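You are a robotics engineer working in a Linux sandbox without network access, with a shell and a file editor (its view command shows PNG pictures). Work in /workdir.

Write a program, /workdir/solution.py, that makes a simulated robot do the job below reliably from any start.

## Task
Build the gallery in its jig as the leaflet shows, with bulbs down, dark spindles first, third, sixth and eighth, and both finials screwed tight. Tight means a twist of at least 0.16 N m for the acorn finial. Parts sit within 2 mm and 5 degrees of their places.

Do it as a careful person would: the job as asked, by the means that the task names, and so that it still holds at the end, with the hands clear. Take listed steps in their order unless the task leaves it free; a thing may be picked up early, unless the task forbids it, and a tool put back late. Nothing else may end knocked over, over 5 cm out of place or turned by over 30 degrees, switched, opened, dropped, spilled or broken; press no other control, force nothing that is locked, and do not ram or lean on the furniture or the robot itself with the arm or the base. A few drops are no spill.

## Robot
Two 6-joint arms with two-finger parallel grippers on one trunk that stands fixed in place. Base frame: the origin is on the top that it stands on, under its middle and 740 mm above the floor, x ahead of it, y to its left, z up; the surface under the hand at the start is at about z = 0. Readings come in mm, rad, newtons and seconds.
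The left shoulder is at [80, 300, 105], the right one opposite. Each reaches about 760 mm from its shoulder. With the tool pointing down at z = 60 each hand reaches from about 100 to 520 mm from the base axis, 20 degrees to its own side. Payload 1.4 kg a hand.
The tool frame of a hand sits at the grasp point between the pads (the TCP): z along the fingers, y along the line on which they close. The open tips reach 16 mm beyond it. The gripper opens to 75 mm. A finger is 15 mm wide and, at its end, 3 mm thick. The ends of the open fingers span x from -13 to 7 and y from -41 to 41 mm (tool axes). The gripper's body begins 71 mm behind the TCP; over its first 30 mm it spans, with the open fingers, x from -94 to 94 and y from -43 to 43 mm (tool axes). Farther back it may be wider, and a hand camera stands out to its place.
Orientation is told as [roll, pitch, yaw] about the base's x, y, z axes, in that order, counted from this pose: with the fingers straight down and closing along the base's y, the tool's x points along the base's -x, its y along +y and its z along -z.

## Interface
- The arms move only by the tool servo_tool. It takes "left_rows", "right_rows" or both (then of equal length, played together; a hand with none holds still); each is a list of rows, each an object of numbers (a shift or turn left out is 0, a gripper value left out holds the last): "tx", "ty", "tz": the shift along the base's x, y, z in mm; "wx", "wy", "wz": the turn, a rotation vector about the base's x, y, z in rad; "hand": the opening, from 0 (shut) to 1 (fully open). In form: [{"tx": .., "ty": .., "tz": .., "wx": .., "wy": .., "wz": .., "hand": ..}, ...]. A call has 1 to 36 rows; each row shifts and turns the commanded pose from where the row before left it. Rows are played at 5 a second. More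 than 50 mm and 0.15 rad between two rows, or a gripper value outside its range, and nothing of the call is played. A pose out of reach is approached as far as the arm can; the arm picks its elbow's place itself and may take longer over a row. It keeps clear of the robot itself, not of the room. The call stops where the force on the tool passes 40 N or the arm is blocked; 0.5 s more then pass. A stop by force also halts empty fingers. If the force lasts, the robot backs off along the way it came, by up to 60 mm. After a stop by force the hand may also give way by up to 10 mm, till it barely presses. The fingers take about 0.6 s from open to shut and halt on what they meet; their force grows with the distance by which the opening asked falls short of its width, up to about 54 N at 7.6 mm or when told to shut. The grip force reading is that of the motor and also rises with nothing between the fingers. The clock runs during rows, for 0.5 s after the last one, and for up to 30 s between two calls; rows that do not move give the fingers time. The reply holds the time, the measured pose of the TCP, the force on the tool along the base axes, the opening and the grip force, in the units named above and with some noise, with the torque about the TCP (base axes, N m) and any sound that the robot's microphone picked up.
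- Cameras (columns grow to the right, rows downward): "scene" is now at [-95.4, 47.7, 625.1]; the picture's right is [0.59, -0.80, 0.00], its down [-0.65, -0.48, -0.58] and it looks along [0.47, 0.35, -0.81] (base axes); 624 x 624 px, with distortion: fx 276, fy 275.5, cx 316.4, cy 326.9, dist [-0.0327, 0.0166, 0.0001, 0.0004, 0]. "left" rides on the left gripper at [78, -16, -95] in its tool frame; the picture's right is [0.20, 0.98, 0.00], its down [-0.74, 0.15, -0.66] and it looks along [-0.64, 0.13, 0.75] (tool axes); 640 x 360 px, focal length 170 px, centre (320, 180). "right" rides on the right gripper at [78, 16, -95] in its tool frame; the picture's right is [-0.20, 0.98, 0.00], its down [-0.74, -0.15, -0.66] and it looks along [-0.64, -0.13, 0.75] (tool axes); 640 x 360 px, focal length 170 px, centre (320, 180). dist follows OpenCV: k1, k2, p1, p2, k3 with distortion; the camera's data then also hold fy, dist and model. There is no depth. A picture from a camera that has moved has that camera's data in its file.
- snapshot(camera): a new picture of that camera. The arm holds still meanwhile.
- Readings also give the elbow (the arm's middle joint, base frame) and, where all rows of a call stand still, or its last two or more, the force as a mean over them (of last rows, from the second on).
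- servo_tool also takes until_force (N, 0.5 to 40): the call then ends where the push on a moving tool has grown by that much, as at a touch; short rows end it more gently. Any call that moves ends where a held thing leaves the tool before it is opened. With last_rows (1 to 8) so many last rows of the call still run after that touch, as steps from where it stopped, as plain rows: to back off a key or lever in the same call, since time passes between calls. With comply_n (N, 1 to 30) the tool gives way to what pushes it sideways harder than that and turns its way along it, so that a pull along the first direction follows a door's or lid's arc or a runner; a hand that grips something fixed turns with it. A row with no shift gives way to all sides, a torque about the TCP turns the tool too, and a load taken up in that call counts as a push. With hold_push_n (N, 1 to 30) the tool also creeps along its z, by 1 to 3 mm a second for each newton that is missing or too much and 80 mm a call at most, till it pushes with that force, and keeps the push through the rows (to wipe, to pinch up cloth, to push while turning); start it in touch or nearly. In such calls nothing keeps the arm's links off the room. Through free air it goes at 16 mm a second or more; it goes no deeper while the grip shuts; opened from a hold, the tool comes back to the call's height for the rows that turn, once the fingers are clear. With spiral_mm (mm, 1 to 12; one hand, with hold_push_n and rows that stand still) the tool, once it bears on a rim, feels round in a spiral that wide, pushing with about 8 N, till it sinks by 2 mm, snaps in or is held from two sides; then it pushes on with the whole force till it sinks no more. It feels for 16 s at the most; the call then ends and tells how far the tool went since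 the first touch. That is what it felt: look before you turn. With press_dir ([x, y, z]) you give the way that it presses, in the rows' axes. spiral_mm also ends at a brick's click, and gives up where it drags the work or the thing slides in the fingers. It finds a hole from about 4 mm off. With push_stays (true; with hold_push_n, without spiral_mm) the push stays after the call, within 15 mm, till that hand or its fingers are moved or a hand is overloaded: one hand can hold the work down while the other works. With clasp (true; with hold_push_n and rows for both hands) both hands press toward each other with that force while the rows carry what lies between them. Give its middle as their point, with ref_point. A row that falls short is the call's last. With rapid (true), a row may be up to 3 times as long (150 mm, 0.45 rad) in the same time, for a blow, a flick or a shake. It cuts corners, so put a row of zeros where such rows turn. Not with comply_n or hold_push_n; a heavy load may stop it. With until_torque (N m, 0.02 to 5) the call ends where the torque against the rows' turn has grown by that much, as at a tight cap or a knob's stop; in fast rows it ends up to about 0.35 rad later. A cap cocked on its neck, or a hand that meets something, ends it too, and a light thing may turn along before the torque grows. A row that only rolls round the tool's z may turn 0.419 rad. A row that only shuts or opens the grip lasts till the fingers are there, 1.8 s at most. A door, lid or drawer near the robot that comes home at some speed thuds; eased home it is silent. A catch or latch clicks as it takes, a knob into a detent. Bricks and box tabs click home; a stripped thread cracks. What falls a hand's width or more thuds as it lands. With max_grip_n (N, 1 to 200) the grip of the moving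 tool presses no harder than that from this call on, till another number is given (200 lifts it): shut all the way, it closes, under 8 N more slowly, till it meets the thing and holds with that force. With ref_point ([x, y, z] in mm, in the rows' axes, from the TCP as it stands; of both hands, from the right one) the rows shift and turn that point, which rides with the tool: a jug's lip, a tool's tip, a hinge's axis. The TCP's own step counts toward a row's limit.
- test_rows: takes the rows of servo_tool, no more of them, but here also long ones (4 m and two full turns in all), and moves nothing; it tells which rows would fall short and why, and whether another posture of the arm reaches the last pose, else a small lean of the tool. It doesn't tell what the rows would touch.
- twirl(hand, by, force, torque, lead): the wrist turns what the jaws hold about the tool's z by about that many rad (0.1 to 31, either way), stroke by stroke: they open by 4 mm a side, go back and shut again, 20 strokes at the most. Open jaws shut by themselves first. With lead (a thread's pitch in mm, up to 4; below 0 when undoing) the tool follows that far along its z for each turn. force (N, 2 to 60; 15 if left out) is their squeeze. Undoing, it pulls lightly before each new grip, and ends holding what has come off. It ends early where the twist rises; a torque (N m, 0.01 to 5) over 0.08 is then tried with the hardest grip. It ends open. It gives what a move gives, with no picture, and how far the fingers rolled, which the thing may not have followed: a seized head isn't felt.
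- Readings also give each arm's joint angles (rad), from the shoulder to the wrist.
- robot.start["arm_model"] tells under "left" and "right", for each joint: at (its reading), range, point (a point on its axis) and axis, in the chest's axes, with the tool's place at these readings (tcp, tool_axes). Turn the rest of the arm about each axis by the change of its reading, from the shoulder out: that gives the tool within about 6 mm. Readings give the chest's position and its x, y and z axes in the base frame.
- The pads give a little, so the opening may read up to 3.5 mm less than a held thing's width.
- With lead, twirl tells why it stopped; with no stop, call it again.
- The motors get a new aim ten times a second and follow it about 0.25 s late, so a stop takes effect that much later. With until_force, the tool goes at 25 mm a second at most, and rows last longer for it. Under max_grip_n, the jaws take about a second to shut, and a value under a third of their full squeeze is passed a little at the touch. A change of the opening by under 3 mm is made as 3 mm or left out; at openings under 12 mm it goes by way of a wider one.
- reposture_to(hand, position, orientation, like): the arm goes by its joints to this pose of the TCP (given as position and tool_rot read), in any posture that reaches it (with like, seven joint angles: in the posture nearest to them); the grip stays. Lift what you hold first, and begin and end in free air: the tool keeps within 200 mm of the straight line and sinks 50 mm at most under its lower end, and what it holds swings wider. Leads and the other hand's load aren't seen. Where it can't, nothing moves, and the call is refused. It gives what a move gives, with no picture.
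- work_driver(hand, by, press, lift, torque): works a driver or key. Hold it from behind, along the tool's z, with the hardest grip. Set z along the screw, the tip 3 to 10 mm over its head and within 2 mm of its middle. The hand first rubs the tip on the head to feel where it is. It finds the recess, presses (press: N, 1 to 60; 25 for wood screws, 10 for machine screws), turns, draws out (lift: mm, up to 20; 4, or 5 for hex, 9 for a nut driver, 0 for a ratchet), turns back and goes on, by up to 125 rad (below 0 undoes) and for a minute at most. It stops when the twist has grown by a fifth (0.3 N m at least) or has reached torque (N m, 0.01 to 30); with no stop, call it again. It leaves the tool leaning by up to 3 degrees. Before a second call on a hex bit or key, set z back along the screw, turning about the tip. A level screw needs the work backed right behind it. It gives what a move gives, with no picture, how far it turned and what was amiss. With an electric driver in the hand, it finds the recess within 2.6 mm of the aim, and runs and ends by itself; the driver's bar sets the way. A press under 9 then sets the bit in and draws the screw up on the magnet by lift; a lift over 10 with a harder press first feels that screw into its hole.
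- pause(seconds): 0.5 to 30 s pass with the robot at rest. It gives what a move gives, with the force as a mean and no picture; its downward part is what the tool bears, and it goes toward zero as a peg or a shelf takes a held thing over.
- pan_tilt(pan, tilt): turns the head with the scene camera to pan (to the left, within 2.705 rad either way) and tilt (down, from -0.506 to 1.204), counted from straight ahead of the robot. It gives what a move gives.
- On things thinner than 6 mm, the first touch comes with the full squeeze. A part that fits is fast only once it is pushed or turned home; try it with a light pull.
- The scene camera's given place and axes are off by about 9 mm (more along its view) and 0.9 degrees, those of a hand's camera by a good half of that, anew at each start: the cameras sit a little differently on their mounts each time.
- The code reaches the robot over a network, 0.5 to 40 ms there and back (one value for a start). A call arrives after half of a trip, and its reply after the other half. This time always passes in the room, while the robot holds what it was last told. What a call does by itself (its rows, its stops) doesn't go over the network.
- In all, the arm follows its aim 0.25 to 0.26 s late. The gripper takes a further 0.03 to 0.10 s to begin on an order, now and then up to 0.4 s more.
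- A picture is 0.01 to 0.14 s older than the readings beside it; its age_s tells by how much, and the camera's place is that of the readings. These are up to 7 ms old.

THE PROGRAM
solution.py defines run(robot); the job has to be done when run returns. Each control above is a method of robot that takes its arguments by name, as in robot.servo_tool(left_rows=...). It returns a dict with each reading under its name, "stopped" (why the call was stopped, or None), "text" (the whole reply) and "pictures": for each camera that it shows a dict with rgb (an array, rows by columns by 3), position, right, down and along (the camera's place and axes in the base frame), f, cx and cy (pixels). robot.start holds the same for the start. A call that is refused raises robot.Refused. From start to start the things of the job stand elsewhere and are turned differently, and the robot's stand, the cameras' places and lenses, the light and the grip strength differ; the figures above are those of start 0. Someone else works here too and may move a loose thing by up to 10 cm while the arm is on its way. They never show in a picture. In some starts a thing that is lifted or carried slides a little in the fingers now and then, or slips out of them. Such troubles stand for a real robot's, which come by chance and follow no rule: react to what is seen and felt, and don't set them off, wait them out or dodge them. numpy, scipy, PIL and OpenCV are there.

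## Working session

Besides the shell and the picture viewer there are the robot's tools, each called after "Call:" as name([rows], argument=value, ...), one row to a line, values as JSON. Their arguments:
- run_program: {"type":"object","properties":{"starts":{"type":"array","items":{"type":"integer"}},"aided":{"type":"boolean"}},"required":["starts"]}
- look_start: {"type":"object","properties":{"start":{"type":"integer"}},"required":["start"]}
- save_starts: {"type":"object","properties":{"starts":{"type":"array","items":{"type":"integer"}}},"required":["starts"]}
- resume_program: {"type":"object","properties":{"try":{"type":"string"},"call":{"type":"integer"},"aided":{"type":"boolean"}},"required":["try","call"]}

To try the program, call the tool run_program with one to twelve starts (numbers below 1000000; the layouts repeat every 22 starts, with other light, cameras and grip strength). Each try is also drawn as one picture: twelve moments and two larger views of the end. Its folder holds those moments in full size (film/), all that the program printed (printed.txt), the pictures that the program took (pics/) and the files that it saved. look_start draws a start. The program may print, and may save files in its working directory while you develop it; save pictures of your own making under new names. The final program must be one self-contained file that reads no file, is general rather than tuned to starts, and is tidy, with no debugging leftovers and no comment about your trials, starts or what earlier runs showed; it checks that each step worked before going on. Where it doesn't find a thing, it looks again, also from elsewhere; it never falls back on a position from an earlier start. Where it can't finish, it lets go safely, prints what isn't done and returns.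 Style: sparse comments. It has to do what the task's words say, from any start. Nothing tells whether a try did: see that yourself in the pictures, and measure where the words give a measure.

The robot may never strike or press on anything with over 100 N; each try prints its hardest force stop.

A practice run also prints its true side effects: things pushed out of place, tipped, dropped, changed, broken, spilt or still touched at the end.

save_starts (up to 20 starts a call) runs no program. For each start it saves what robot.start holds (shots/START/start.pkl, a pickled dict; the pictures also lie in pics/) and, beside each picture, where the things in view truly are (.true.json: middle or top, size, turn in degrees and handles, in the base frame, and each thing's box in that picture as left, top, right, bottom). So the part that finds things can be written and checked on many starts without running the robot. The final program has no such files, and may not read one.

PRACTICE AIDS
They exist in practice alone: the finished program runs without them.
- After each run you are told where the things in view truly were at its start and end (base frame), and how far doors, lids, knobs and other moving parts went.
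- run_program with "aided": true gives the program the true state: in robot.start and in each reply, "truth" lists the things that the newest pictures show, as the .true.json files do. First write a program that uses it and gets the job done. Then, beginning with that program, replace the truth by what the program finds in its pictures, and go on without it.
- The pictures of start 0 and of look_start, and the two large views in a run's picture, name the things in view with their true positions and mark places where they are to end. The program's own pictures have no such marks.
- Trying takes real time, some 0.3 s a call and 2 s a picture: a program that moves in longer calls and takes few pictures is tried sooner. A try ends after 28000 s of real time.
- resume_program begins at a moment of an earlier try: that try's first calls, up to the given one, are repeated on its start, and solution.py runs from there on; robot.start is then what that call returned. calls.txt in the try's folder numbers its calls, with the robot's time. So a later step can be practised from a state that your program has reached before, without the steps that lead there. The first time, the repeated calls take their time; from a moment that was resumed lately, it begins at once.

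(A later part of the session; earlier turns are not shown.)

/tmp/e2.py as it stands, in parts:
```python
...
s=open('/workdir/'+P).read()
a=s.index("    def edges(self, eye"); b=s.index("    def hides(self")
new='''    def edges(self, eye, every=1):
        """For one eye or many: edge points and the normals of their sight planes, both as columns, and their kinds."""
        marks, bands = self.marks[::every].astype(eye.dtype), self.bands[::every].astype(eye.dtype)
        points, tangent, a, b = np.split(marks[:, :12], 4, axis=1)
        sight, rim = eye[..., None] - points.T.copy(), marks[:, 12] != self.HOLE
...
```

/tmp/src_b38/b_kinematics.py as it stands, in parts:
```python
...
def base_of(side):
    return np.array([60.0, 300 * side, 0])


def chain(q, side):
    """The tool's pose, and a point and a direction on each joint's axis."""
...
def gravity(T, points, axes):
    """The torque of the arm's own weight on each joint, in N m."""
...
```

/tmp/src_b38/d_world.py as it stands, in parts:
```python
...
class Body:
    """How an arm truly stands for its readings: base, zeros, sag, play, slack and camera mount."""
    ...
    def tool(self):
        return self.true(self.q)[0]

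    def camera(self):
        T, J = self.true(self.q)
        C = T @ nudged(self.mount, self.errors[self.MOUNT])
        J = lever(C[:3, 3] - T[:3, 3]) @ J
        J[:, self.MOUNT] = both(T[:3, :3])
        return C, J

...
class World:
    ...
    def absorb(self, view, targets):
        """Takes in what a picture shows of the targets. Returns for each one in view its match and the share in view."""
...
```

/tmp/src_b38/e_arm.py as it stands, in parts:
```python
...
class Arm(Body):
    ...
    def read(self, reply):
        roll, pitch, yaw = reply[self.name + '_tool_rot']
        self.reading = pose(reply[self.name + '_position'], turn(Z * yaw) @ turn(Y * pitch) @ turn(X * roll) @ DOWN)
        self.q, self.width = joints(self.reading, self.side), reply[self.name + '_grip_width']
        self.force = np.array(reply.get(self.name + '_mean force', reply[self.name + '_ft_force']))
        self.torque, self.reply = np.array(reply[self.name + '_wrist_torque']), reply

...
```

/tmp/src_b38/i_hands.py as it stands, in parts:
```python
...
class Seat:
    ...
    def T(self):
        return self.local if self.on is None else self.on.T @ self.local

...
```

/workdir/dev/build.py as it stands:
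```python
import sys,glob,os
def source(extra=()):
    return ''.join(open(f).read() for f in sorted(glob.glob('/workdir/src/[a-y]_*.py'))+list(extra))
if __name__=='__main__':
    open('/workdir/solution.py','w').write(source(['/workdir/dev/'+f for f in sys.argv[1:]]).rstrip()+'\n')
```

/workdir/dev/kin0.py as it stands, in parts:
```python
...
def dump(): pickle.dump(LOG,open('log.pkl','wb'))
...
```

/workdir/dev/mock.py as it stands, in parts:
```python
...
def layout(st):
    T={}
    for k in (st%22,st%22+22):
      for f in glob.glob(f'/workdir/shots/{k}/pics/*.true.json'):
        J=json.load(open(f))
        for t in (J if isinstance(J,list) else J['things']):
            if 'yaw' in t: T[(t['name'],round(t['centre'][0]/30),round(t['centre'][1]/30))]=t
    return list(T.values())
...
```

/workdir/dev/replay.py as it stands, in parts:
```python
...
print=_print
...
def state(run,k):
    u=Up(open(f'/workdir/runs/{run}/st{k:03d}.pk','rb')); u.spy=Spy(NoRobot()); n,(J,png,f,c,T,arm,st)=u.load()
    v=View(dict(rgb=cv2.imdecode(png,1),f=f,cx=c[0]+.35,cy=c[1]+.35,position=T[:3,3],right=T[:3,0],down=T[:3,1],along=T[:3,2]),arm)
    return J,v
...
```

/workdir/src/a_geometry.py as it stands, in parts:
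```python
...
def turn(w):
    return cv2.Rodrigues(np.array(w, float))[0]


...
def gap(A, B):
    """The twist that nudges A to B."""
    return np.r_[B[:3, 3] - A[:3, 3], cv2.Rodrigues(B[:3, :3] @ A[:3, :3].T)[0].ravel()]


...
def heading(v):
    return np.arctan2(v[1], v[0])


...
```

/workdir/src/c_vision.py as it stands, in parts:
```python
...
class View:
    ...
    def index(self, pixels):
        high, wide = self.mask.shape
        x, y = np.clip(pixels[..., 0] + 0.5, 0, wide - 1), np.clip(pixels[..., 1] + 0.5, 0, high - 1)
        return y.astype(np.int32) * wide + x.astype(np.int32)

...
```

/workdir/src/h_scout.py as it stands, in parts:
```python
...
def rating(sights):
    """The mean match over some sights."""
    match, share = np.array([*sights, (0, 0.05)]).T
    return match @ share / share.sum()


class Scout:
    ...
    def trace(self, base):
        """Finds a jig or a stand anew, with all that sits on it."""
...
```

```bash
cd /workdir && cat > /tmp/r2.py <<'EOF'
exec(open('/workdir/dev/replay.py').read())
np.set_printoptions(precision=2,suppress=True,linewidth=200)
run='039_start205'
for k in [76,97,99,123,125,126,144]:
  for size in (0.002,0.005,0.012):
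    J,v=state(run,k); a=v.arm; w=J.world
    i=a.index.start+np.arange(36)[Body.SLACK]; w.cov[i,i]+=size**2-0.002**2
    C0=a.camera()[0]; e0=a.errors.copy()
    seen=w.absorb(v,w.things)
    if size==0.002: print(k,'q',a.q,'sense',a.sense,'load',gravity(*chain(a.q,1)),'F',a.force,'tool',a.tool[:3,3])
    print('   ',size,(gap(C0,v.T)*MR).round(1),'slack',a.errors[Body.SLACK]*1e3,' '.join('%s%.0f'%(t.kind[:2],m*100) for t,(m,s) in seen.items() if s>.05))
print(a.errors.reshape(6,6)*1e3)
EOF
python /tmp/r2.py
```

```text
76 q [-0.3  -0.41  2.03  1.4   1.67  1.22] sense [-0.21  1.   -1.    1.    0.99  1.  ] load [ 0.    1.79  5.19  0.18 -0.04 -0.  ] F [-1.  -1.  -2.8] tool [217.41 333.93 146.2 ]
    0.002 [ 0.2  0.3  0.   1.5 -2.2  2.5] slack [-1.58 -1.19 -0.38 -0.91  1.41  0.99] ji98 to82 bo100 fo53 le69 fi74
    0.005 [-0.   0.3 -0.2  1.9 -3.2  2.5] slack [-1.75 -3.03  1.39 -2.06  1.52  0.82] ji98 to84 bo100 fo58 le69 fi81
    0.012 [-0.3  0.4 -0.3  1.8 -4.3  2.6] slack [-3.27 -4.8   3.1  -3.29  1.13 -0.6 ] ji98 to84 bo100 fo58 le72 fi77
97 q [-1.46 -0.86  2.52  0.64  0.45 -0.8 ] sense [ 1.   -1.    1.   -1.   -0.84 -0.62] load [ 0.   -0.49  5.97  0.94  0.37  0.  ] F [-2.1  1.4  1.5] tool [203.1  460.34 160.58]
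    0.002 [-0.3  0.4  1.4  3.9 -1.2  4.5] slack [-3.51 -1.93 -3.76  0.11  0.16  2.2 ] po68 sp72 le17 fi88 fi93 sp67 to89 sp57 bo73
    0.005 [-0.4  0.4  1.8  2.5 -3.   5.7] slack [-6.2  -1.32 -5.51  1.43 -2.27  2.91] po64 sp70 le56 fi91 fi93 sp61 to89 sp60 bo96
    0.012 [-1.  -0.1  2.   2.8 -6.5  1.3] slack [-14.51  -0.48  -8.75  14.97 -13.54 -10.61] po71 sp72 le69 fi47 fi94 sp63 to89 sp56 bo96 sp27
99 q [-1.45 -0.85  2.45  0.66  0.45 -0.77] sense [ 1.    1.   -1.    1.    0.42  1.  ] load [ 0.   -0.45  5.95  0.96  0.36  0.  ] F [ 1.2 -0.1 -2.6] tool [206.91 460.99 181.1 ]
    0.002 [ 0.2  0.6  1.7  9.9 -2.6 -1.3] slack [-3.17 -5.37 -5.4  -0.83 -1.68  0.82] fi90 to70 le22 fi86 po39 bo68 sp82
    0.005 [ 1.1  1.2  2.3 12.  -8.8 -7.5] slack [ -3.08  -4.1   -7.27  -3.59 -10.29   0.79] fi90 to71 le80 fi25 po75 bo60
    0.012 [  0.7   1.3  -0.3  13.2 -15.1  -7.9] slack [-13.57  -6.71   3.51  -8.32 -22.54  -5.34] fi90 to76 le86 fi42 po59 bo44 sp73
123 q [-1.39  0.64  1.44  1.11  0.87  1.29] sense [-0.96  1.    1.   -1.   -0.98  1.  ] load [ 0.    9.93  4.83 -0.08  0.43 -0.  ] F [ 0.5 -2.9  0.5] tool [261.18 658.83  61.36]
    0.002 [ 0.3  0.4 -0.3 -0.8 -0.6  0.5] slack [ 0.64  1.77 -1.26 -0.72 -0.78  1.3 ] ji68 fi86 po45 bo91 fo76 sp89 sp82 le94 sp93 sp30
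    0.005 [ 0.3  0.7 -0.3 -1.5 -0.9  0.6] slack [ 0.52  3.09 -2.97  0.47 -1.27  1.21] ji68 fi87 po53 bo91 fo73 sp84 sp82 le94 sp93 sp30
    0.012 [ 0.5  1.  -0.5 -2.6 -0.4  0.2] slack [ 0.77  5.28 -6.12  2.66 -1.04  1.12] ji71 fi87 po53 bo91 fo75 sp79 sp82 le94 sp93 sp30
125 q [ 1.46 -0.84  2.45  1.19  2.7   1.22] sense [ 0.98 -1.    1.   -1.    0.99 -0.59] load [ 0.   -0.93  5.41  0.42 -0.53 -0.  ] F [1.7 0.5 2.4] tool [206.87 210.5  156.04]
    0.002 [-0.5  0.8 -1.2  6.4  4.1 -0.8] slack [-0.15  1.37  3.28  1.41 -2.84 -0.6 ] to58 sp45 sp31 sp35 sp34 sp47 sp41 po69 sp36 le56 fi30 sp46 fi91 fo52
    0.005 [-0.5  0.4 -1.5 -1.8  6.6  4. ] slack [-4.16 -2.52  5.93 -0.38 -6.27  4.27] to57 sp39 sp59 sp54 sp49 sp53 sp40 po71 sp47 le57 fi32 sp54 fi91 fo59
    0.012 [-3.7  2.   4.4 -4.9 32.4 16.2] slack [-12.12   3.61 -23.31  47.66 -30.68  31.12] to93 sp70 sp81 sp70 sp65 sp76 sp54 po70 sp76 le4 fi80 sp54 fi91 fo55
126 q [ 1.46 -0.84  2.45  1.19  2.7   1.22] sense [ 0.98 -1.    1.   -1.    0.99 -0.59] load [ 0.   -0.93  5.41  0.42 -0.53 -0.  ] F [1.7 0.5 2.4] tool [206.93 210.6  155.98]
    0.002 [ 0.1 -0.1  0.  -1.4  0.3  1.2] slack [-1.17  0.95  3.43  1.18 -3.16  0.22] to57 sp27 sp10 sp37 sp41 sp22 sp30 po60 sp23 le57 fi20 sp34 fo17 fi91
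    0.005 [-0.1 -0.5 -0.3 -7.4  2.5  3.4] slack [-2.87 -2.05  5.54 -0.48 -5.73  3.61] to57 sp59 sp54 sp33 sp37 sp41 sp40 po63 sp45 le62 fi29 sp58 fo62 fi91
    0.012 [ -3.6   0.5   7.  -12.4  38.9  17.9] slack [-22.84   2.55 -28.28  37.73 -42.68  13.64] to96 sp76 sp78 sp51 sp54 sp57 sp58 po69 sp61 le41 fi75 sp54 fo48 fi92
144 q [ 1.46 -0.85  2.45  1.18  2.71  1.23] sense [ 1.   -1.    1.   -1.    0.98  1.  ] load [ 0.   -0.95  5.42  0.43 -0.53 -0.  ] F [-1.4 -1.3  1.9] tool [207.36 209.93 155.96]
    0.002 [-0.9  0.6 -0.6  3.7  6.9 -0.3] slack [-1.2   0.54  0.98  2.81 -5.53  0.09] to98 sp78 sp80 sp62 sp88 sp71 sp58 po68 sp94 le51 fi83 fi95 fo39 sp88
    0.005 [-1.8  0.6  1.6 -3.  14.5  0.7] slack [ -4.21  -3.1   -7.    10.04 -14.69   1.4 ] to100 sp76 sp80 sp72 sp90 sp73 sp56 po69 sp94 le51 fi83 fi95 fo45 sp83
    0.012 [ -3.9   1.8   5.3 -14.6  26.8  -0.7] slack [ -5.09 -14.39 -19.61  28.38 -28.58   6.34] to98 sp74 sp80 sp86 sp90 sp72 sp67 po67 sp90 le54 fi87 fi95 fo56 sp86
[[    0.22    -0.14 -2969.32     0.95   -17.16    -0.  ]
 [    0.       6.82    -0.71    61.64    67.77    67.33]
 [    0.       0.83     1.56     4.54    12.47    24.62]
 [   -1.2     -0.74    -0.21    -0.3     -0.69    -0.74]
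 [   -5.09   -14.39   -19.61    28.38   -28.58     6.34]
 [ 3394.8   4095.95 -1020.93    -9.24    -7.73    -7.13]]
```

```bash
cd /workdir && cat > /tmp/r3.py <<'EOF'
exec(open('/workdir/dev/replay.py').read())
import re
np.set_printoptions(precision=1,suppress=True,linewidth=200)
for run in sys.argv[1:]:
    low=[]; allr=[]
    for l in open(f'/workdir/runs/{run}/log.txt'):
        m=re.match(r'  look (\d+) \[\d+\] t\d+ \[.*?\] (.*)',l)
        if m:
            ms=[int(x[-2:] if not x[-3:].isdigit() else x[-3:]) if x[-2:].isdigit() else int(x[-1]) for x in m[2].split('[')[0].split() if x[0]!='*' and x[:2] not in('le',)]
            if len(ms)>=2:
                allr.append(np.mean(ms))
                if np.mean(ms)<66: low.append(int(m[1]))
    print(run,len(allr),np.percentile(allr,[5,25,50]),len(low))
    for k in low:
        out=[]
        for sd in (0,3):
            J,v=state(run,k); a=v.arm; w=J.world; i=a.index.start+np.arange(3); w.cov[i,i]+=sd**2; e0=a.errors[:3].copy()
            seen=w.absorb(v,w.things); out.append((rating(s for t,s in seen.items() if t.arm is None),sum(s[1] for t,s in seen.items() if t.arm is None)))
        print('   ',k,'%.2f -> %.2f share %.1f'%(out[0][0],out[1][0],out[0][1]),a.errors[:3]-e0,'q',a.q,'***' if out[1][0]>out[0][0]+.08 else '',flush=True)
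EOF
export OPENBLAS_NUM_THREADS=1; (python /tmp/r3.py 039_start{205,111,120,200,202} > /tmp/a.txt 2>&1 & python /tmp/r3.py 039_start{204,208,214,216,218} > /tmp/b.txt 2>&1; wait); cat /tmp/a.txt /tmp/b.txt | cut -c1-120
```

```text
039_start205 159 [65.8 75.5 80.6] 8
    6 0.51 -> 0.51 share 0.4 [-0.2 -1.1 -0.2] q [-0.9  0.9  0.6  1.1  2.1  0.8] 
    115 0.59 -> 0.63 share 1.6 [ 1.2  0.8 -0.5] q [-0.8  0.7  1.2  1.5  2.3  1.9] 
    119 0.54 -> 0.59 share 1.4 [-1.3  0.1  0.9] q [-0.8  0.4  1.1  1.5  1.9  1.2] 
    125 0.44 -> 0.75 share 4.8 [-8.8  3.3  0.9] q [ 1.5 -0.8  2.4  1.2  2.7  1.2] ***
    126 0.35 -> 0.75 share 4.9 [-8.   2.3  2. ] q [ 1.5 -0.8  2.4  1.2  2.7  1.2] ***
    153 0.56 -> 0.53 share 2.0 [ 0.7  1.  -0.5] q [ 0.3 -0.4  1.9  1.5  1.5  2. ] 
    164 0.54 -> 0.66 share 1.4 [-4.6  0.8 -6.3] q [-0.3 -0.9  2.   1.5  1.5 -0. ] ***
    178 0.72 -> 0.72 share 3.3 [-0.1 -0.3 -0.3] q [-0.4 -0.5  1.8  1.5  1.6  0.2] 
039_start111 136 [65.5 75.9 80.3] 7
    6 0.62 -> 0.61 share 1.2 [-2.6  0.7 -2. ] q [-0.8  0.8  0.8  1.4  1.9  0.8] 
    12 0.49 -> 0.50 share 0.7 [-0.1  0.4 -0.3] q [-1.   0.6  0.9  1.3  2.   0.9] 
    15 0.64 -> 0.66 share 1.1 [ 0.3  1.1 -1.2] q [-0.9  1.   0.5  1.2  2.1  0.9] 
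    74 0.68 -> 0.68 share 1.2 [-1.3  1.6 -0.7] q [-1.   1.   0.7  0.9  1.9  0.5] 
    75 0.62 -> 0.63 share 1.0 [ 1.  -1.2  0.1] q [-1.   1.   0.8  0.8  1.9  0.5] 
    80 0.48 -> 0.49 share 0.6 [0. 0. 0.] q [-1.6 -0.   1.5  1.4  1.7  0.3] 
    81 0.47 -> 0.47 share 0.3 [-0.4  0.6  0.2] q [-1.5 -0.   1.5  1.4  1.8  0.7] 
039_start120 155 [60.8 70.3 80.1] 22
    6 0.66 -> 0.67 share 1.2 [ 0.1 -0.3  0.7] q [-0.7  1.   0.5  1.4  2.   0.9] 
    61 0.70 -> 0.74 share 1.2 [ 1.5 -0.7 -1. ] q [-1.8  0.6  1.7  1.1  0.9  1.3] 
    79 0.72 -> 0.74 share 3.1 [-0.9  0.5 -1.3] q [ 0.2 -0.1  1.8  1.1  1.2 -0.8] 
    80 0.68 -> 0.68 share 3.1 [-0.7  0.1 -0.5] q [ 0.2 -0.1  1.8  1.1  1.2 -0.8] 
    81 0.64 -> 0.71 share 3.1 [-0.9 -0.9 -0.5] q [ 0.2 -0.1  1.8  1.1  1.2 -0.8] 
    82 0.68 -> 0.71 share 3.1 [-0.5  0.  -0.9] q [ 0.2 -0.1  1.8  1.1  1.2 -0.8] 
    83 0.72 -> 0.71 share 3.1 [-0.5 -0.1  0.2] q [ 0.2 -0.1  1.8  1.1  1.2 -0.8] 
    84 0.61 -> 0.65 share 3.1 [-0.  -0.3 -0.6] q [ 0.2 -0.1  1.8  1.1  1.2 -0.8] 
    85 0.68 -> 0.71 share 3.1 [-0.6  0.4 -0.5] q [ 0.2 -0.1  1.8  1.1  1.2 -0.8] 
    86 0.64 -> 0.65 share 3.1 [-0.4  0.5 -0.5] q [ 0.3 -0.1  1.8  1.1  1.3 -0.7] 
    87 0.63 -> 0.68 share 3.2 [-0.4  0.3 -0.3] q [ 0.3 -0.1  1.8  1.1  1.3 -0.7] 
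    88 0.61 -> 0.65 share 3.1 [-0.6  0.4 -0.5] q [ 0.3 -0.1  1.8  1.1  1.3 -0.7] 
    89 0.68 -> 0.67 share 3.1 [-0.9 -0.5 -0.4] q [ 0.2 -0.1  1.8  1.1  1.2 -0.7] 
    136 0.74 -> 0.73 share 2.4 [-0.2  0.9  0.3] q [0.3 0.  1.5 1.5 1.8 1.4] 
    137 0.70 -> 0.71 share 2.1 [ 0.  -0.3  0.4] q [0.3 0.1 1.6 1.4 1.8 1.4] 
    139 0.70 -> 0.71 share 2.1 [0.1 0.4 0.3] q [0.3 0.1 1.6 1.4 1.8 1.4] 
    141 0.71 -> 0.70 share 2.1 [-0.6  0.7  0.2] q [0.3 0.1 1.6 1.4 1.8 1.4] 
    143 0.70 -> 0.70 share 2.1 [-0.   0.6  0.4] q [0.3 0.1 1.6 1.4 1.8 1.4] 
    145 0.68 -> 0.67 share 2.2 [-0.3  0.4  0.1] q [0.3 0.1 1.6 1.4 1.8 1.4] 
    146 0.67 -> 0.67 share 2.2 [-0.1  0.   0.4] q [0.3 0.1 1.6 1.4 1.8 1.4] 
    149 0.69 -> 0.69 share 2.2 [-0.2  0.5  0.8] q [0.3 0.1 1.6 1.4 1.8 1.4] 
    151 0.69 -> 0.69 share 2.2 [-0.   0.2  0.6] q [0.3 0.1 1.6 1.4 1.8 1.4] 
039_start200 139 [81.3 85.1 87.8] 0
039_start202 115 [80.7 84.8 87.2] 1
    91 0.63 -> 0.85 share 2.9 [-0.3  0.6  0.3] q [-0.6  0.2  1.5  1.4  1.8  1.6] ***
039_start204 124 [83.6 87.7 89.7] 0
039_start208 134 [67.6 79.7 83.5] 4
    3 0.65 -> 0.67 share 0.8 [0.3 0.7 0.8] q [-0.7  0.9  0.5  1.4  2.   0.9] 
    60 0.71 -> 0.73 share 1.2 [ 0.9 -0.5 -1. ] q [-1.8  0.6  1.7  1.1  0.9  1.3] 
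    125 0.70 -> 0.71 share 2.2 [-0.6  0.3 -0.6] q [0.3 0.1 1.6 1.4 1.7 1.4] 
    130 0.72 -> 0.71 share 2.2 [ 0.   0.4 -0.1] q [0.3 0.1 1.6 1.4 1.7 1.4] 
039_start214 131 [73.1 77.1 84.3] 1
    6 0.60 -> 0.63 share 1.2 [-0.5  0.3 -0.1] q [-0.6  0.8  0.8  1.1  2.2  0.9] 
039_start216 141 [74.9 82.5 86.9] 4
    116 0.23 -> 0.22 share 0.6 [ 0.2 -0.2 -0. ] q [-1.   0.8  0.9  0.8  1.5 -0. ] 
    117 0.30 -> 0.41 share 0.6 [-1.   0.5 -0.2] q [-1.   0.7  0.8  1.1  1.6  0. ] ***
    118 0.51 -> 0.55 share 1.0 [-3.  -2.6 -0.5] q [-1.2  0.8  0.7  1.2  1.  -1. ] 
    119 0.17 -> 0.18 share 0.8 [ 0. -0.  0.] q [-0.8  0.9  0.7  1.2  2.2  1.1] 
039_start218 166 [63.  74.8 79.8] 18
    3 0.48 -> 0.48 share 0.9 [-0. -0.  0.] q [-0.7  0.8  0.8  1.2  2.1  0.9] 
    9 0.54 -> 0.56 share 1.1 [-0.2 -1.1 -0.4] q [-1.   0.8  0.6  1.5  2.   0.9] 
    102 0.51 -> 0.58 share 0.6 [-0. -0.  0.] q [-1.   0.9  0.8  0.7  1.5  0.1] 
    103 0.49 -> 0.51 share 0.5 [-0.5  0.3 -0.1] q [-1.   0.9  0.9  0.6  1.5  0.1] 
    152 0.64 -> 0.74 share 5.0 [ 1.1  3.1 -0.1] q [ 1.3 -0.9  2.5  0.9  2.7  0.9] ***
    161 0.68 -> 0.70 share 3.6 [ 0.3  1.2 -1. ] q [ 0.4 -0.2  1.9  1.4  1.8  1.3] 
    162 0.66 -> 0.66 share 3.5 [0.  0.6 0. ] q [ 0.4 -0.2  1.9  1.4  1.8  1.3] 
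    163 0.67 -> 0.68 share 3.6 [-0.1  0.2 -0. ] q [ 0.4 -0.2  1.9  1.4  1.8  1.3] 
    164 0.68 -> 0.67 share 3.6 [ 0.2 -0.2  0.1] q [ 0.4 -0.2  1.9  1.4  1.8  1.3] 
    165 0.64 -> 0.65 share 3.6 [ 0.1 -0.   0.1] q [ 0.4 -0.2  1.9  1.4  1.8  1.3] 
    166 0.67 -> 0.68 share 3.6 [0.5 0.5 0.1] q [ 0.4 -0.2  1.9  1.4  1.8  1.3] 
    168 0.63 -> 0.64 share 3.6 [ 0.  -0.1  0.1] q [ 0.4 -0.2  1.9  1.4  1.8  1.3] 
    169 0.66 -> 0.67 share 3.6 [ 0.3 -0.3  0.2] q [ 0.4 -0.2  1.9  1.4  1.8  1.3] 
    170 0.68 -> 0.67 share 3.6 [ 0.1 -0.4  0.2] q [ 0.4 -0.2  1.9  1.4  1.8  1.3] 
    171 0.64 -> 0.65 share 3.6 [ 0.2  0.2 -0.1] q [ 0.4 -0.2  1.9  1.4  1.8  1.3] 
    172 0.64 -> 0.68 share 3.6 [ 0.7  1.2 -0.9] q [ 0.4 -0.2  1.9  1.4  1.8  1.3] 
    173 0.66 -> 0.66 share 3.6 [ 0.2  0.3 -0.1] q [ 0.4 -0.2  1.9  1.4  1.8  1.3] 
    174 0.65 -> 0.65 share 3.6 [-0.3  0.1 -0.6] q [ 0.4 -0.2  1.9  1.4  1.8  1.3] 
```

```bash
cd /workdir && n=$(grep -n "^CHECKPOINT finial" runs/039_start218/log.txt | head -1 | cut -d: -f1); tail -n +$n runs/039_start218/log.txt | grep -v "screw \[" | cut -c1-175 | head -48; grep -n "PICK finial" runs/039_start218/log.txt | cut -c1-140
```

```text
CHECKPOINT finial 2 call 615 t 850
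PLAN finial [397. 797.  18.] lean 49 left tilt -10 cost 0.2 z [ 0.42  0.47 -0.78] yz -0.12 direct 0.3s
  look 102 [619] t857 [0. 0. 0. 0. 0. 0.] fi52 bo69 
  look 103 [622] t859 [-0.4  0.2 -0.3 -0.1  1.1  0.4] fi49 bo77 
  look 104 [632] t874 [-0.2 -0.5 -0.5  1.8  4.2 -2.8] ji93 fo80 to82 po55 *fi69 st93 le93 [ 0.5 -0.   0.2 -0.1 -3.2 -0. ]
  also 104 [632] t874 [-0.2 -0.5 -0.6  1.7  4.2 -2.8] ji93 fo80 to77 po55 *fi69 st93 le93 [ 0.  0.  0.  0. -0.  0.]
  also 104 [632] t874 [-0.2 -0.5 -0.6  1.7  4.2 -2.8] ji93 fo80 to77 po55 *fi62 st93 le93 [ 0.   0.  -0.   0.9  0.   1.9]
  also 104 [632] t874 [-0.2 -0.5 -0.5  1.8  4.2 -2.8] ji93 fo80 to77 po55 *fi74 st92 le93 [   0.    -0.3   -1.6   -3.6 -213.5   -0.5]
    press [634] to z 146.0 miss [  5.2   3.4   5.9  20.7 -40.1   6.5] F [-1.  0. 10.] w 26.6
  look 105 [637] t880 [-0.1  0.6  0.3  0.4 -0.7  2.9] ji88 fo74 to80 po45 *fi42 st93 le92 [ 0. -0. -0.  0.  0.  0.]
  also 105 [637] t880 [-0.1  0.6  0.3  0.4 -0.7  2.9] ji88 fo74 to80 po45 *fi41 st93 le92 [ 0. -0. -0.  0. -0. -0.]
  also 105 [637] t880 [-0.1  0.6  0.3  0.4 -0.7  2.9] ji88 fo74 to80 po45 *fi34 st93 le92 [ 0.  -0.  -0.  -0.  -0.   0.1]
  also 105 [637] t880 [-0.1  0.6  0.3  0.4 -0.7  2.9] ji88 fo74 to80 po45 *fi37 st93 le92 [ 0.  -0.  -0.   1.  -0.  -1.3]
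    press [640] to z 147.9 miss [  4.8   1.2   5.8  -2.4 -31.4  14.6] F [-2. -2. 15.] w 26.6
  look 106 [643] t885 [-0.1  0.6 -0.1  0.9  0.6  3.2] ji86 fo75 to83 po73 *fi37 st93 le92 [-0. -0.  0.  0.  0.  0.]
  also 106 [643] t885 [-0.1  0.6 -0.1  0.9  0.6  3.2] ji86 fo75 to83 po73 *fi36 st93 le92 [-0. -0.  0. -0.  0.  0.]
  also 106 [643] t885 [-0.1  0.6 -0.1  0.9  0.6  3.2] ji86 fo75 to83 po73 *fi45 st93 le92 [-0.  -0.   0.   0.  -0.   0.1]
  also 106 [643] t885 [-0.1  0.6 -0.1  0.9  0.6  3.2] ji86 fo75 to83 po73 *fi34 st93 le92 [-0.  -0.   0.   0.1 -0.  -0.3]
    press [646] to z 148.3 miss [  4.    0.3   5.4  -1.2 -24.4  10.5] F [-1. -1. 12.] w 26.6
  look 107 [649] t891 [-0.1 -0.7  0.1 -1.3  0.2 -3.8] ji87 fo72 to85 po55 *fi23 st93 le92 [-0.  0. -0.  0.  0.  0.]
  also 107 [649] t891 [-0.1 -0.7  0.1 -1.3  0.2 -3.8] ji87 fo72 to85 po55 *fi42 st93 le92 [-0.  0. -0. -0.  0. -0.]
  also 107 [649] t891 [-0.1 -0.7  0.1 -1.3  0.2 -3.8] ji87 fo72 to85 po55 *fi61 st93 le92 [-0.   0.  -0.  -1.9  0.   0.4]
  also 107 [649] t891 [-0.1 -0.7  0.1 -1.3  0.2 -3.8] ji87 fo72 to85 po55 *fi39 st93 le92 [-0.   0.  -0.   0.1  0.  -0.2]
    press [653] to z 148.7 miss [  3.8  -0.1   5.4  -3.9 -30.2   6.3] F [-0. -1. 12.] w 26.6
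  look 108 [656] t897 [ 0.  -0.1 -0.1  1.9  0.6 -1.1] ji90 fo83 to81 po55 *fi52 st91 le100 [ 0.   0.  -0.   1.3  0.  -1.2]
  also 108 [656] t897 [ 0.  -0.1 -0.1  1.9  0.6 -1.1] ji90 fo83 to81 po55 *fi50 st91 le100 [ 0.   0.  -0.   0.2 -0.  -0.1]
  also 108 [656] t897 [ 0.  -0.1 -0.1  1.9  0.6 -1.1] ji90 fo83 to81 po55 *fi39 st91 le100 [ 0.   0.  -0.  -1.2  0.   0.6]
  also 108 [656] t897 [ 0.  -0.1 -0.1  1.9  0.6 -1.1] ji90 fo83 to81 po55 *fi50 st91 le100 [ 0.   0.  -0.  -0.2  0.   0. ]
    press [659] to z 148.4 miss [  4.8   1.8   5.4   2.3 -28.4  12.4] F [-2. -1. 14.] w 26.6
  look 109 [662] t902 [-0.1  0.2  0.1 -0.3 -0.1  0.5] ji88 fo69 to84 po100 *fi55 st93 le100 [-0.  -0.  -0.  -0.5 -0.  -0.7]
  also 109 [662] t902 [-0.1  0.2  0.1 -0.3 -0.1  0.5] ji88 fo69 to84 po100 *fi43 st93 le100 [-0.  -0.  -0.  -0.2  0.  -0.2]
  also 109 [662] t902 [-0.1  0.2  0.1 -0.3 -0.1  0.5] ji88 fo69 to84 po100 *fi50 st93 le100 [-0.  -0.  -0.  -0.6  0.   0.5]
  also 109 [662] t902 [-0.1  0.2  0.1 -0.3 -0.1  0.5] ji88 fo69 to84 po100 *fi47 st93 le100 [-0.  -0.  -0.  -0.1  0.  -0.3]
    press [667] to z 149.3 miss [  2.5   0.8   4.6   0.2 -18.9  12.7] F [-0. -1.  9.] w 26.6
  look 110 [670] t909 [-0.   0.4 -0.3  0.9  1.3  2.7] ji87 fo69 to83 po45 *fi51 st91 le92 [-0.   0.  -0.   0.9  0.   1.3]
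  also 110 [670] t909 [-0.   0.4 -0.3  0.9  1.3  2.7] ji87 fo69 to83 po45 *fi28 st91 le92 [-0.   0.  -0.  -0.1  0.  -0.3]
  also 110 [670] t909 [-0.   0.4 -0.3  0.9  1.3  2.7] ji87 fo69 to83 po45 *fi55 st91 le92 [-0.   0.  -0.  -0.6 -0.  -1.7]
  also 110 [670] t909 [-0.   0.4 -0.3  0.9  1.3  2.7] ji87 fo69 to83 po45 *fi34 st91 le92 [-0.   0.  -0.  -0.7 -0.  -1.4]
    press [673] to z 148.8 miss [  4.   -0.4   4.9  -5.3 -26.3   4.7] F [-1. -1. 13.] w 26.6
  look 111 [676] t914 [ 0.  -0.3  0.2  0.4 -0.4 -2. ] ji99 fo80 to83 po45 *fi33 st90 le93 [-0.   0.  -0.   5.4  0.  -0.6]
  also 111 [676] t914 [ 0.  -0.3  0.2  0.4 -0.4 -2. ] ji99 fo80 to83 po45 *fi48 st90 le93 [-0.   0.  -0.   0.  -0.  -0.2]
  also 111 [676] t914 [ 0.  -0.3  0.2  0.4 -0.4 -2. ] ji99 fo80 to83 po45 *fi59 st90 le93 [-0.   0.  -0.   2.3  0.   0.2]
  also 111 [676] t914 [ 0.  -0.3  0.2  0.4 -0.4 -2. ] ji99 fo80 to83 po45 *fi41 st90 le93 [-0.   0.  -0.  -0.1 -0.  -0.2]
    press [679] to z 148.3 miss [  4.2   1.    5.6  -2.8 -27.3  18.2] F [-0. -0. 12.] w 26.6
  look 112 [682] t920 [-0.2  0.7 -0.1 -0.1  1.3  3.8] ji94 fo82 to79 po100 *fi40 st92 le92 [-0.  -0.  -0.  -1.1 -0.  -0.6]
  also 112 [682] t920 [-0.2  0.7 -0.1 -0.1  1.3  3.8] ji94 fo82 to79 po100 *fi52 st92 le92 [-0.  -0.  -0.   0.1  0.   0.7]
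  also 112 [682] t920 [-0.2  0.7 -0.1 -0.1  1.3  3.8] ji94 fo82 to79 po100 *fi39 st92 le92 [-0.  -0.  -0.   1.2  0.   0.8]
  also 112 [682] t920 [-0.2  0.7 -0.1 -0.1  1.3  3.8] ji94 fo82 to79 po100 *fi47 st92 le92 [-0.  -0.  -0.  -0.3 -0.   0.5]
6:PICK finial [398. 718.  25.] axis [-0.07 -0.16  0.98] lean 10 rating 0.75 69 93 78 85 75 62 94 6.2s
10:PICK finial [400. 719.  25.] axis [-0.01 -0.01  1.  ] lean 1 rating 0.88 95 88 95 87 73 93 96 91 88 87 7.7s
11:PICK finial [402. 800.  11.] axis [ 0.58  0.32 -0.75] lean 139 rating 0.63 70 92 64 59 68 62 75 48 7.3s
15:PICK finial [397. 796.  19.] axis [-0.45 -0.56  0.7 ] lean 46 rating 0.67 80 72 73 87 61 80 49 70 54 67 68 49 9.5s
504:PICK finial [165. 718.  23.] axis [0.84 0.54 0.03] lean 88 rating 0.88 96 88 91 87 4.0s
508:PICK finial [165. 718.  23.] axis [0.84 0.54 0.03] lean 88 rating 0.88 96 88 90 87 93 84 88 4.8s
521:PICK finial [157. 703.  21.] axis [ 0.72 -0.6  -0.35] lean 111 rating 0.92 94 91 95 97 4.0s
525:PICK finial [157. 703.  21.] axis [ 0.72 -0.6  -0.35] lean 111 rating 0.92 94 91 94 97 87 96 98 5.2s
```

```bash
cd /workdir && cat > /tmp/r4.py <<'EOF'
exec(open('/workdir/dev/replay.py').read())
for run in sys.argv[1:]:
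    out=[]; n=len(glob.glob(f'/workdir/runs/{run}/st*.pk'))
    for k in range(1,n+1):
        J,v=state(run,k); a=v.arm; w=J.world
        if a.side<0 or (run=='039_start205' and k>143): continue
        th=[t for t in w.things if t.arm is None]
        for t in th:
            if t.kind in('jig','stand','board','foot rail','leaflet') and np.trace(w.cov[t.index,t.index][:3,:3])<3:
                w.cov[t.index]=0; w.cov[:,t.index]=0
        w.cov[a.index]=0; w.cov[:,a.index]=0
        i=a.index.start+np.arange(3); w.cov[i,i]=3.5**2
        i=a.index.start+np.arange(36)[Body.SLACK]; w.cov[i,i]=0.004**2
        i=a.index.start+np.arange(36)[Body.MOUNT][3:]; w.cov[i,i]=0.005**2
        a.errors=a.errors.copy(); a.errors[Body.SLACK]=0
        C0=a.camera()[0]; e0=a.errors.copy(); seen=w.absorb(v,th); C,Jc=a.camera(); S=Jc@w.cov[a.index,a.index]@Jc.T
        out.append(dict(k=k,q=a.q,sense=a.sense,C=C,C0=C0,S=S,e=e0,mount=a.mount,r=rating(seen.values()),jig=J.jig.T,held=a.held is not None))
    pickle.dump(out,open(f'/tmp/cam_{run}.pk','wb')); print(run,len(out),flush=True)
EOF
export OPENBLAS_NUM_THREADS=1; (python /tmp/r4.py 039_start{205,111,200} > /tmp/a.txt 2>&1 & python /tmp/r4.py 039_start{218,120,216} > /tmp/b.txt 2>&1; wait); cat /tmp/a.txt /tmp/b.txt
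cat > /tmp/r5.py <<'EOF'
exec(open('/workdir/dev/sv.py').read())
np.set_printoptions(precision=1,suppress=True,linewidth=200)
for d in sorted(glob.glob('/workdir/runs/03[79]*')):
    run=d.split('/')[-1]; n=len(glob.glob(d+'/st*.pk'))
    if n<60: continue
    J,v=state(run,60); e=J.arms[0].errors; t=[x for x in layout(int(run.split('start')[1])) if 'jig' in x['name']][0]
    yaw=(heading(J.jig.T[:3,0])-np.radians(t['yaw'])+np.pi/2)%np.pi-np.pi/2; c=np.array(t['centre'])*[1,1,0]
    off=J.jig.T[:3,3]+turn(Z*yaw)@(base_of(1)-c)-base_of(1)
    print(run,'off',off[:2],'yaw %.0f'%(yaw*1e3),'base',e[2:5]*[1,1e3,1e3],'zero',e[7:12]*1e3,'sag',e[13:18]*1e3,'mount',e[30:]*MR)
EOF
python /tmp/r5.py
```

```text
039_start205 143
039_start111 138
039_start200 142
039_start218 178
039_start120 155
039_start216 148
037_start110 off [-3.3 -1.4] yaw 3 base [ -1.7  -1.  -11. ] zero [ 5.1 -9.1 12.5  3.8 32.1] sag [ 0.5  1.4  2.5 13.6 10.8] mount [-0.8  4.  -3.5 -4.4 -1.5 -9. ]
037_start112 off [-3.9  1.7] yaw -11 base [ -1.8   2.  -11.9] zero [  1.4  -2.7  16.5 -16.  -16.2] sag [ 0.6  1.1  2.7 15.   7.8] mount [ 3.1 -5.  -8.8  0.3 -2.9 -1.4]
037_start113 off [-0.6  1.8] yaw 9 base [  0.6  -2.2 -18.1] zero [  6.    6.9 -20.1  31.5  17.8] sag [ 0.3  1.6  1.7 18.8 18.3] mount [ 7.7 -3.6 -0.4 -0.1 -9.  -3. ]
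037_start114 off [-7.6 -1.4] yaw 2 base [ -2.4  -0.5 -27.2] zero [ 22.3 -12.8  26.8   0.7  21.9] sag [ 0.5  1.7  2.4 14.7 11.2] mount [-2.9 -4.   7.7  2.   5.1 -0.4]
037_start115 off [ 2.  -2.2] yaw -3 base [ -0.9   1.1 -20.2] zero [ 11.   -7.1 -16.3 -16.   23.4] sag [ 0.4  1.5  1.  16.9 13.7] mount [-0.3  0.7  4.2  0.5  8.8 -2.8]
037_start116 off [-5.1  1.9] yaw 1 base [ -1.7   0.2 -17.7] zero [ 13.4  -9.6  17.1   6.1 -34.4] sag [ 0.4  1.4  2.  14.  15.1] mount [-0.9 -0.2  6.5  1.2  2.6 -5. ]
037_start117 off [-18.    3.3] yaw 13 base [ -3.5   0.5 -17.2] zero [ 9.   0.  61.2 67.1 64.3] sag [ 0.6  1.6  3.  15.1 14.3] mount [-7.   3.5  6.3 -2.7  1.4 -4.8]
037_start118 off [-1.1  2.5] yaw 1 base [ -1.2  -0.2 -19.5] zero [ 10.9  -1.4  -8.5   3.2 -70.6] sag [ 0.4  1.2  2.9 11.8 10. ] mount [  1.2   2.4  -0.9 -13.3   2.3 -17. ]
037_start119 off [-15.1  -0.8] yaw 2 base [-4.2  0.3 -8.9] zero [ 2.1 -7.2 65.3 -0.4 -9.3] sag [ 0.5  1.3  3.9 14.2 12.4] mount [  3.1  -3.3 -13.9  -2.6   0.1   1.7]
037_start121 off [-15.3  -1.2] yaw -9 base [ -4.8   6.6 -12.2] zero [ 11.7 -15.   71.1 -30.2  -6.1] sag [ 0.4  1.3  1.4 21.4 14.5] mount [  1.8   4.6   0.5  -3.5  -5.3 -10.4]
039_start111 off [-7.  -0.9] yaw -2 base [ -2.4   0.6 -17.8] zero [ 12.2 -10.1  26.5 -10.4  12.5] sag [ 0.4  1.5  2.9 14.  13. ] mount [-0.7 -2.1 -5.6 -8.   2.9  3. ]
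039_start120 off [ 3.6 -1.5] yaw -1 base [ -0.7   0.4 -20.2] zero [ 14.7 -13.1 -18.6  -9.3   2.2] sag [ 0.4  1.8  2.6 13.9 14.8] mount [  5.4  -0.2 -12.2   4.3   3.7  -4.6]
039_start200 off [-3.6  1.8] yaw -11 base [-1.3  2.2 -9.7] zero [  2.8  -2.8  14.2 -16.5 -21.8] sag [ 0.5  1.1  3.1 17.2 13.9] mount [-1.2 -7.4  1.8 -9.9 -4.4 -7.2]
039_start202 off [-7.7 -1.1] yaw 2 base [ -3.2  -0.3 -28.5] zero [ 23.3 -12.   28.4   1.4  22.7] sag [ 0.4  1.3  1.1 12.7 12.1] mount [ 4.4 -3.7 -3.7  0.4  2.6 -9.7]
039_start204 off [-5.1  1.9] yaw 0 base [ -1.7   1.  -18. ] zero [ 12.1  -6.1  17.3   5.2 -38.7] sag [ 0.6  0.9  2.9 16.6 10.9] mount [  1.4  -6.7  -6.9  14.2   4.8 -10.7]
039_start205 off [-18.1   3.4] yaw 14 base [ -2.5  -0.  -16.5] zero [ 7.3 -0.4 60.7 68.1 67.2] sag [ 0.7  1.9  3.5 13.1 16.2] mount [ 3.5  4.1 -1.  -9.3 -8.  -6.9]
039_start208 off [ 3.7 -1.5] yaw -1 base [ -0.6   0.5 -19.6] zero [ 14.9 -13.  -19.   -8.5   4.2] sag [ 0.4  1.7  2.3 11.6  7.1] mount [ 3.9 -1.7 -1.6 -3.7  0.  -2.8]
039_start214 off [15.5  2.1] yaw 4 base [  0.8  -5.9 -14.2] zero [  7.7  -6.9 -70.9  21.   18.2] sag [ 0.3  1.5  0.6 16.  14.9] mount [-0.3 -0.8 -3.2 -5.7  5.2 -8.3]
039_start216 off [-9.2  1.9] yaw -2 base [ -2.6   2.1 -15.5] zero [  6.4  -4.1  32.8   0.7 -37.5] sag [ 0.5  1.3  2.7 15.4 15.7] mount [  5.4   1.2  -0.9  -2.   -5.8 -15.3]
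039_start218 off [ 3.3 -1.8] yaw -11 base [ -0.9   1.4 -19.1] zero [  8.9  -8.  -19.9 -40.9 -40.2] sag [ 0.5  1.7  2.8 16.  11.4] mount [ 1.3 -3.1 -5.8 -6.7 -0.9 -9.9]
```

```bash
cd /workdir && ls && wc -l src/*.py && ls runs 2>/dev/null | tail -5; ls dev
```

```text
dev
ov001.jpg
ov002.jpg
ov003.jpg
ov004.jpg
ov005.jpg
ov006.jpg
ov007.jpg
pics
runs
shots
solution.py
src
st001.pk
st002.pk
st003.pk
st004.pk
st005.pk
st006.pk
st007.pk
start0
  249 src/a_geometry.py
  117 src/b_kinematics.py
  216 src/c_vision.py
  243 src/d_world.py
  128 src/e_arm.py
  171 src/f_planner.py
  169 src/g_search.py
  198 src/h_scout.py
  326 src/i_hands.py
  198 src/j_builder.py
   11 src/z_run.py
 2026 total
039_start205
039_start208
039_start214
039_start216
039_start218
ba0.py
base0.py
brief.py
build.py
col.py
cover.py
dbg1.py
det.py
det2.py
det3.py
det4.py
det5.py
det6.py
devlib.py
drops.py
ed.py
err0.py
err1.py
exp1.py
exp10.py
exp11.py
exp12.py
exp2.py
exp3.py
exp4.py
exp5.py
exp6.py
exp7.py
exp8.py
exp9.py
exp_base.py
exp_hunt.py
fing0.py
full.py
geo0.py
kin0.py
leaf.py
maps.py
mkset.py
mock.py
mont.py
off1.py
replay.py
sv.py
vis0.py
zoom.py
```

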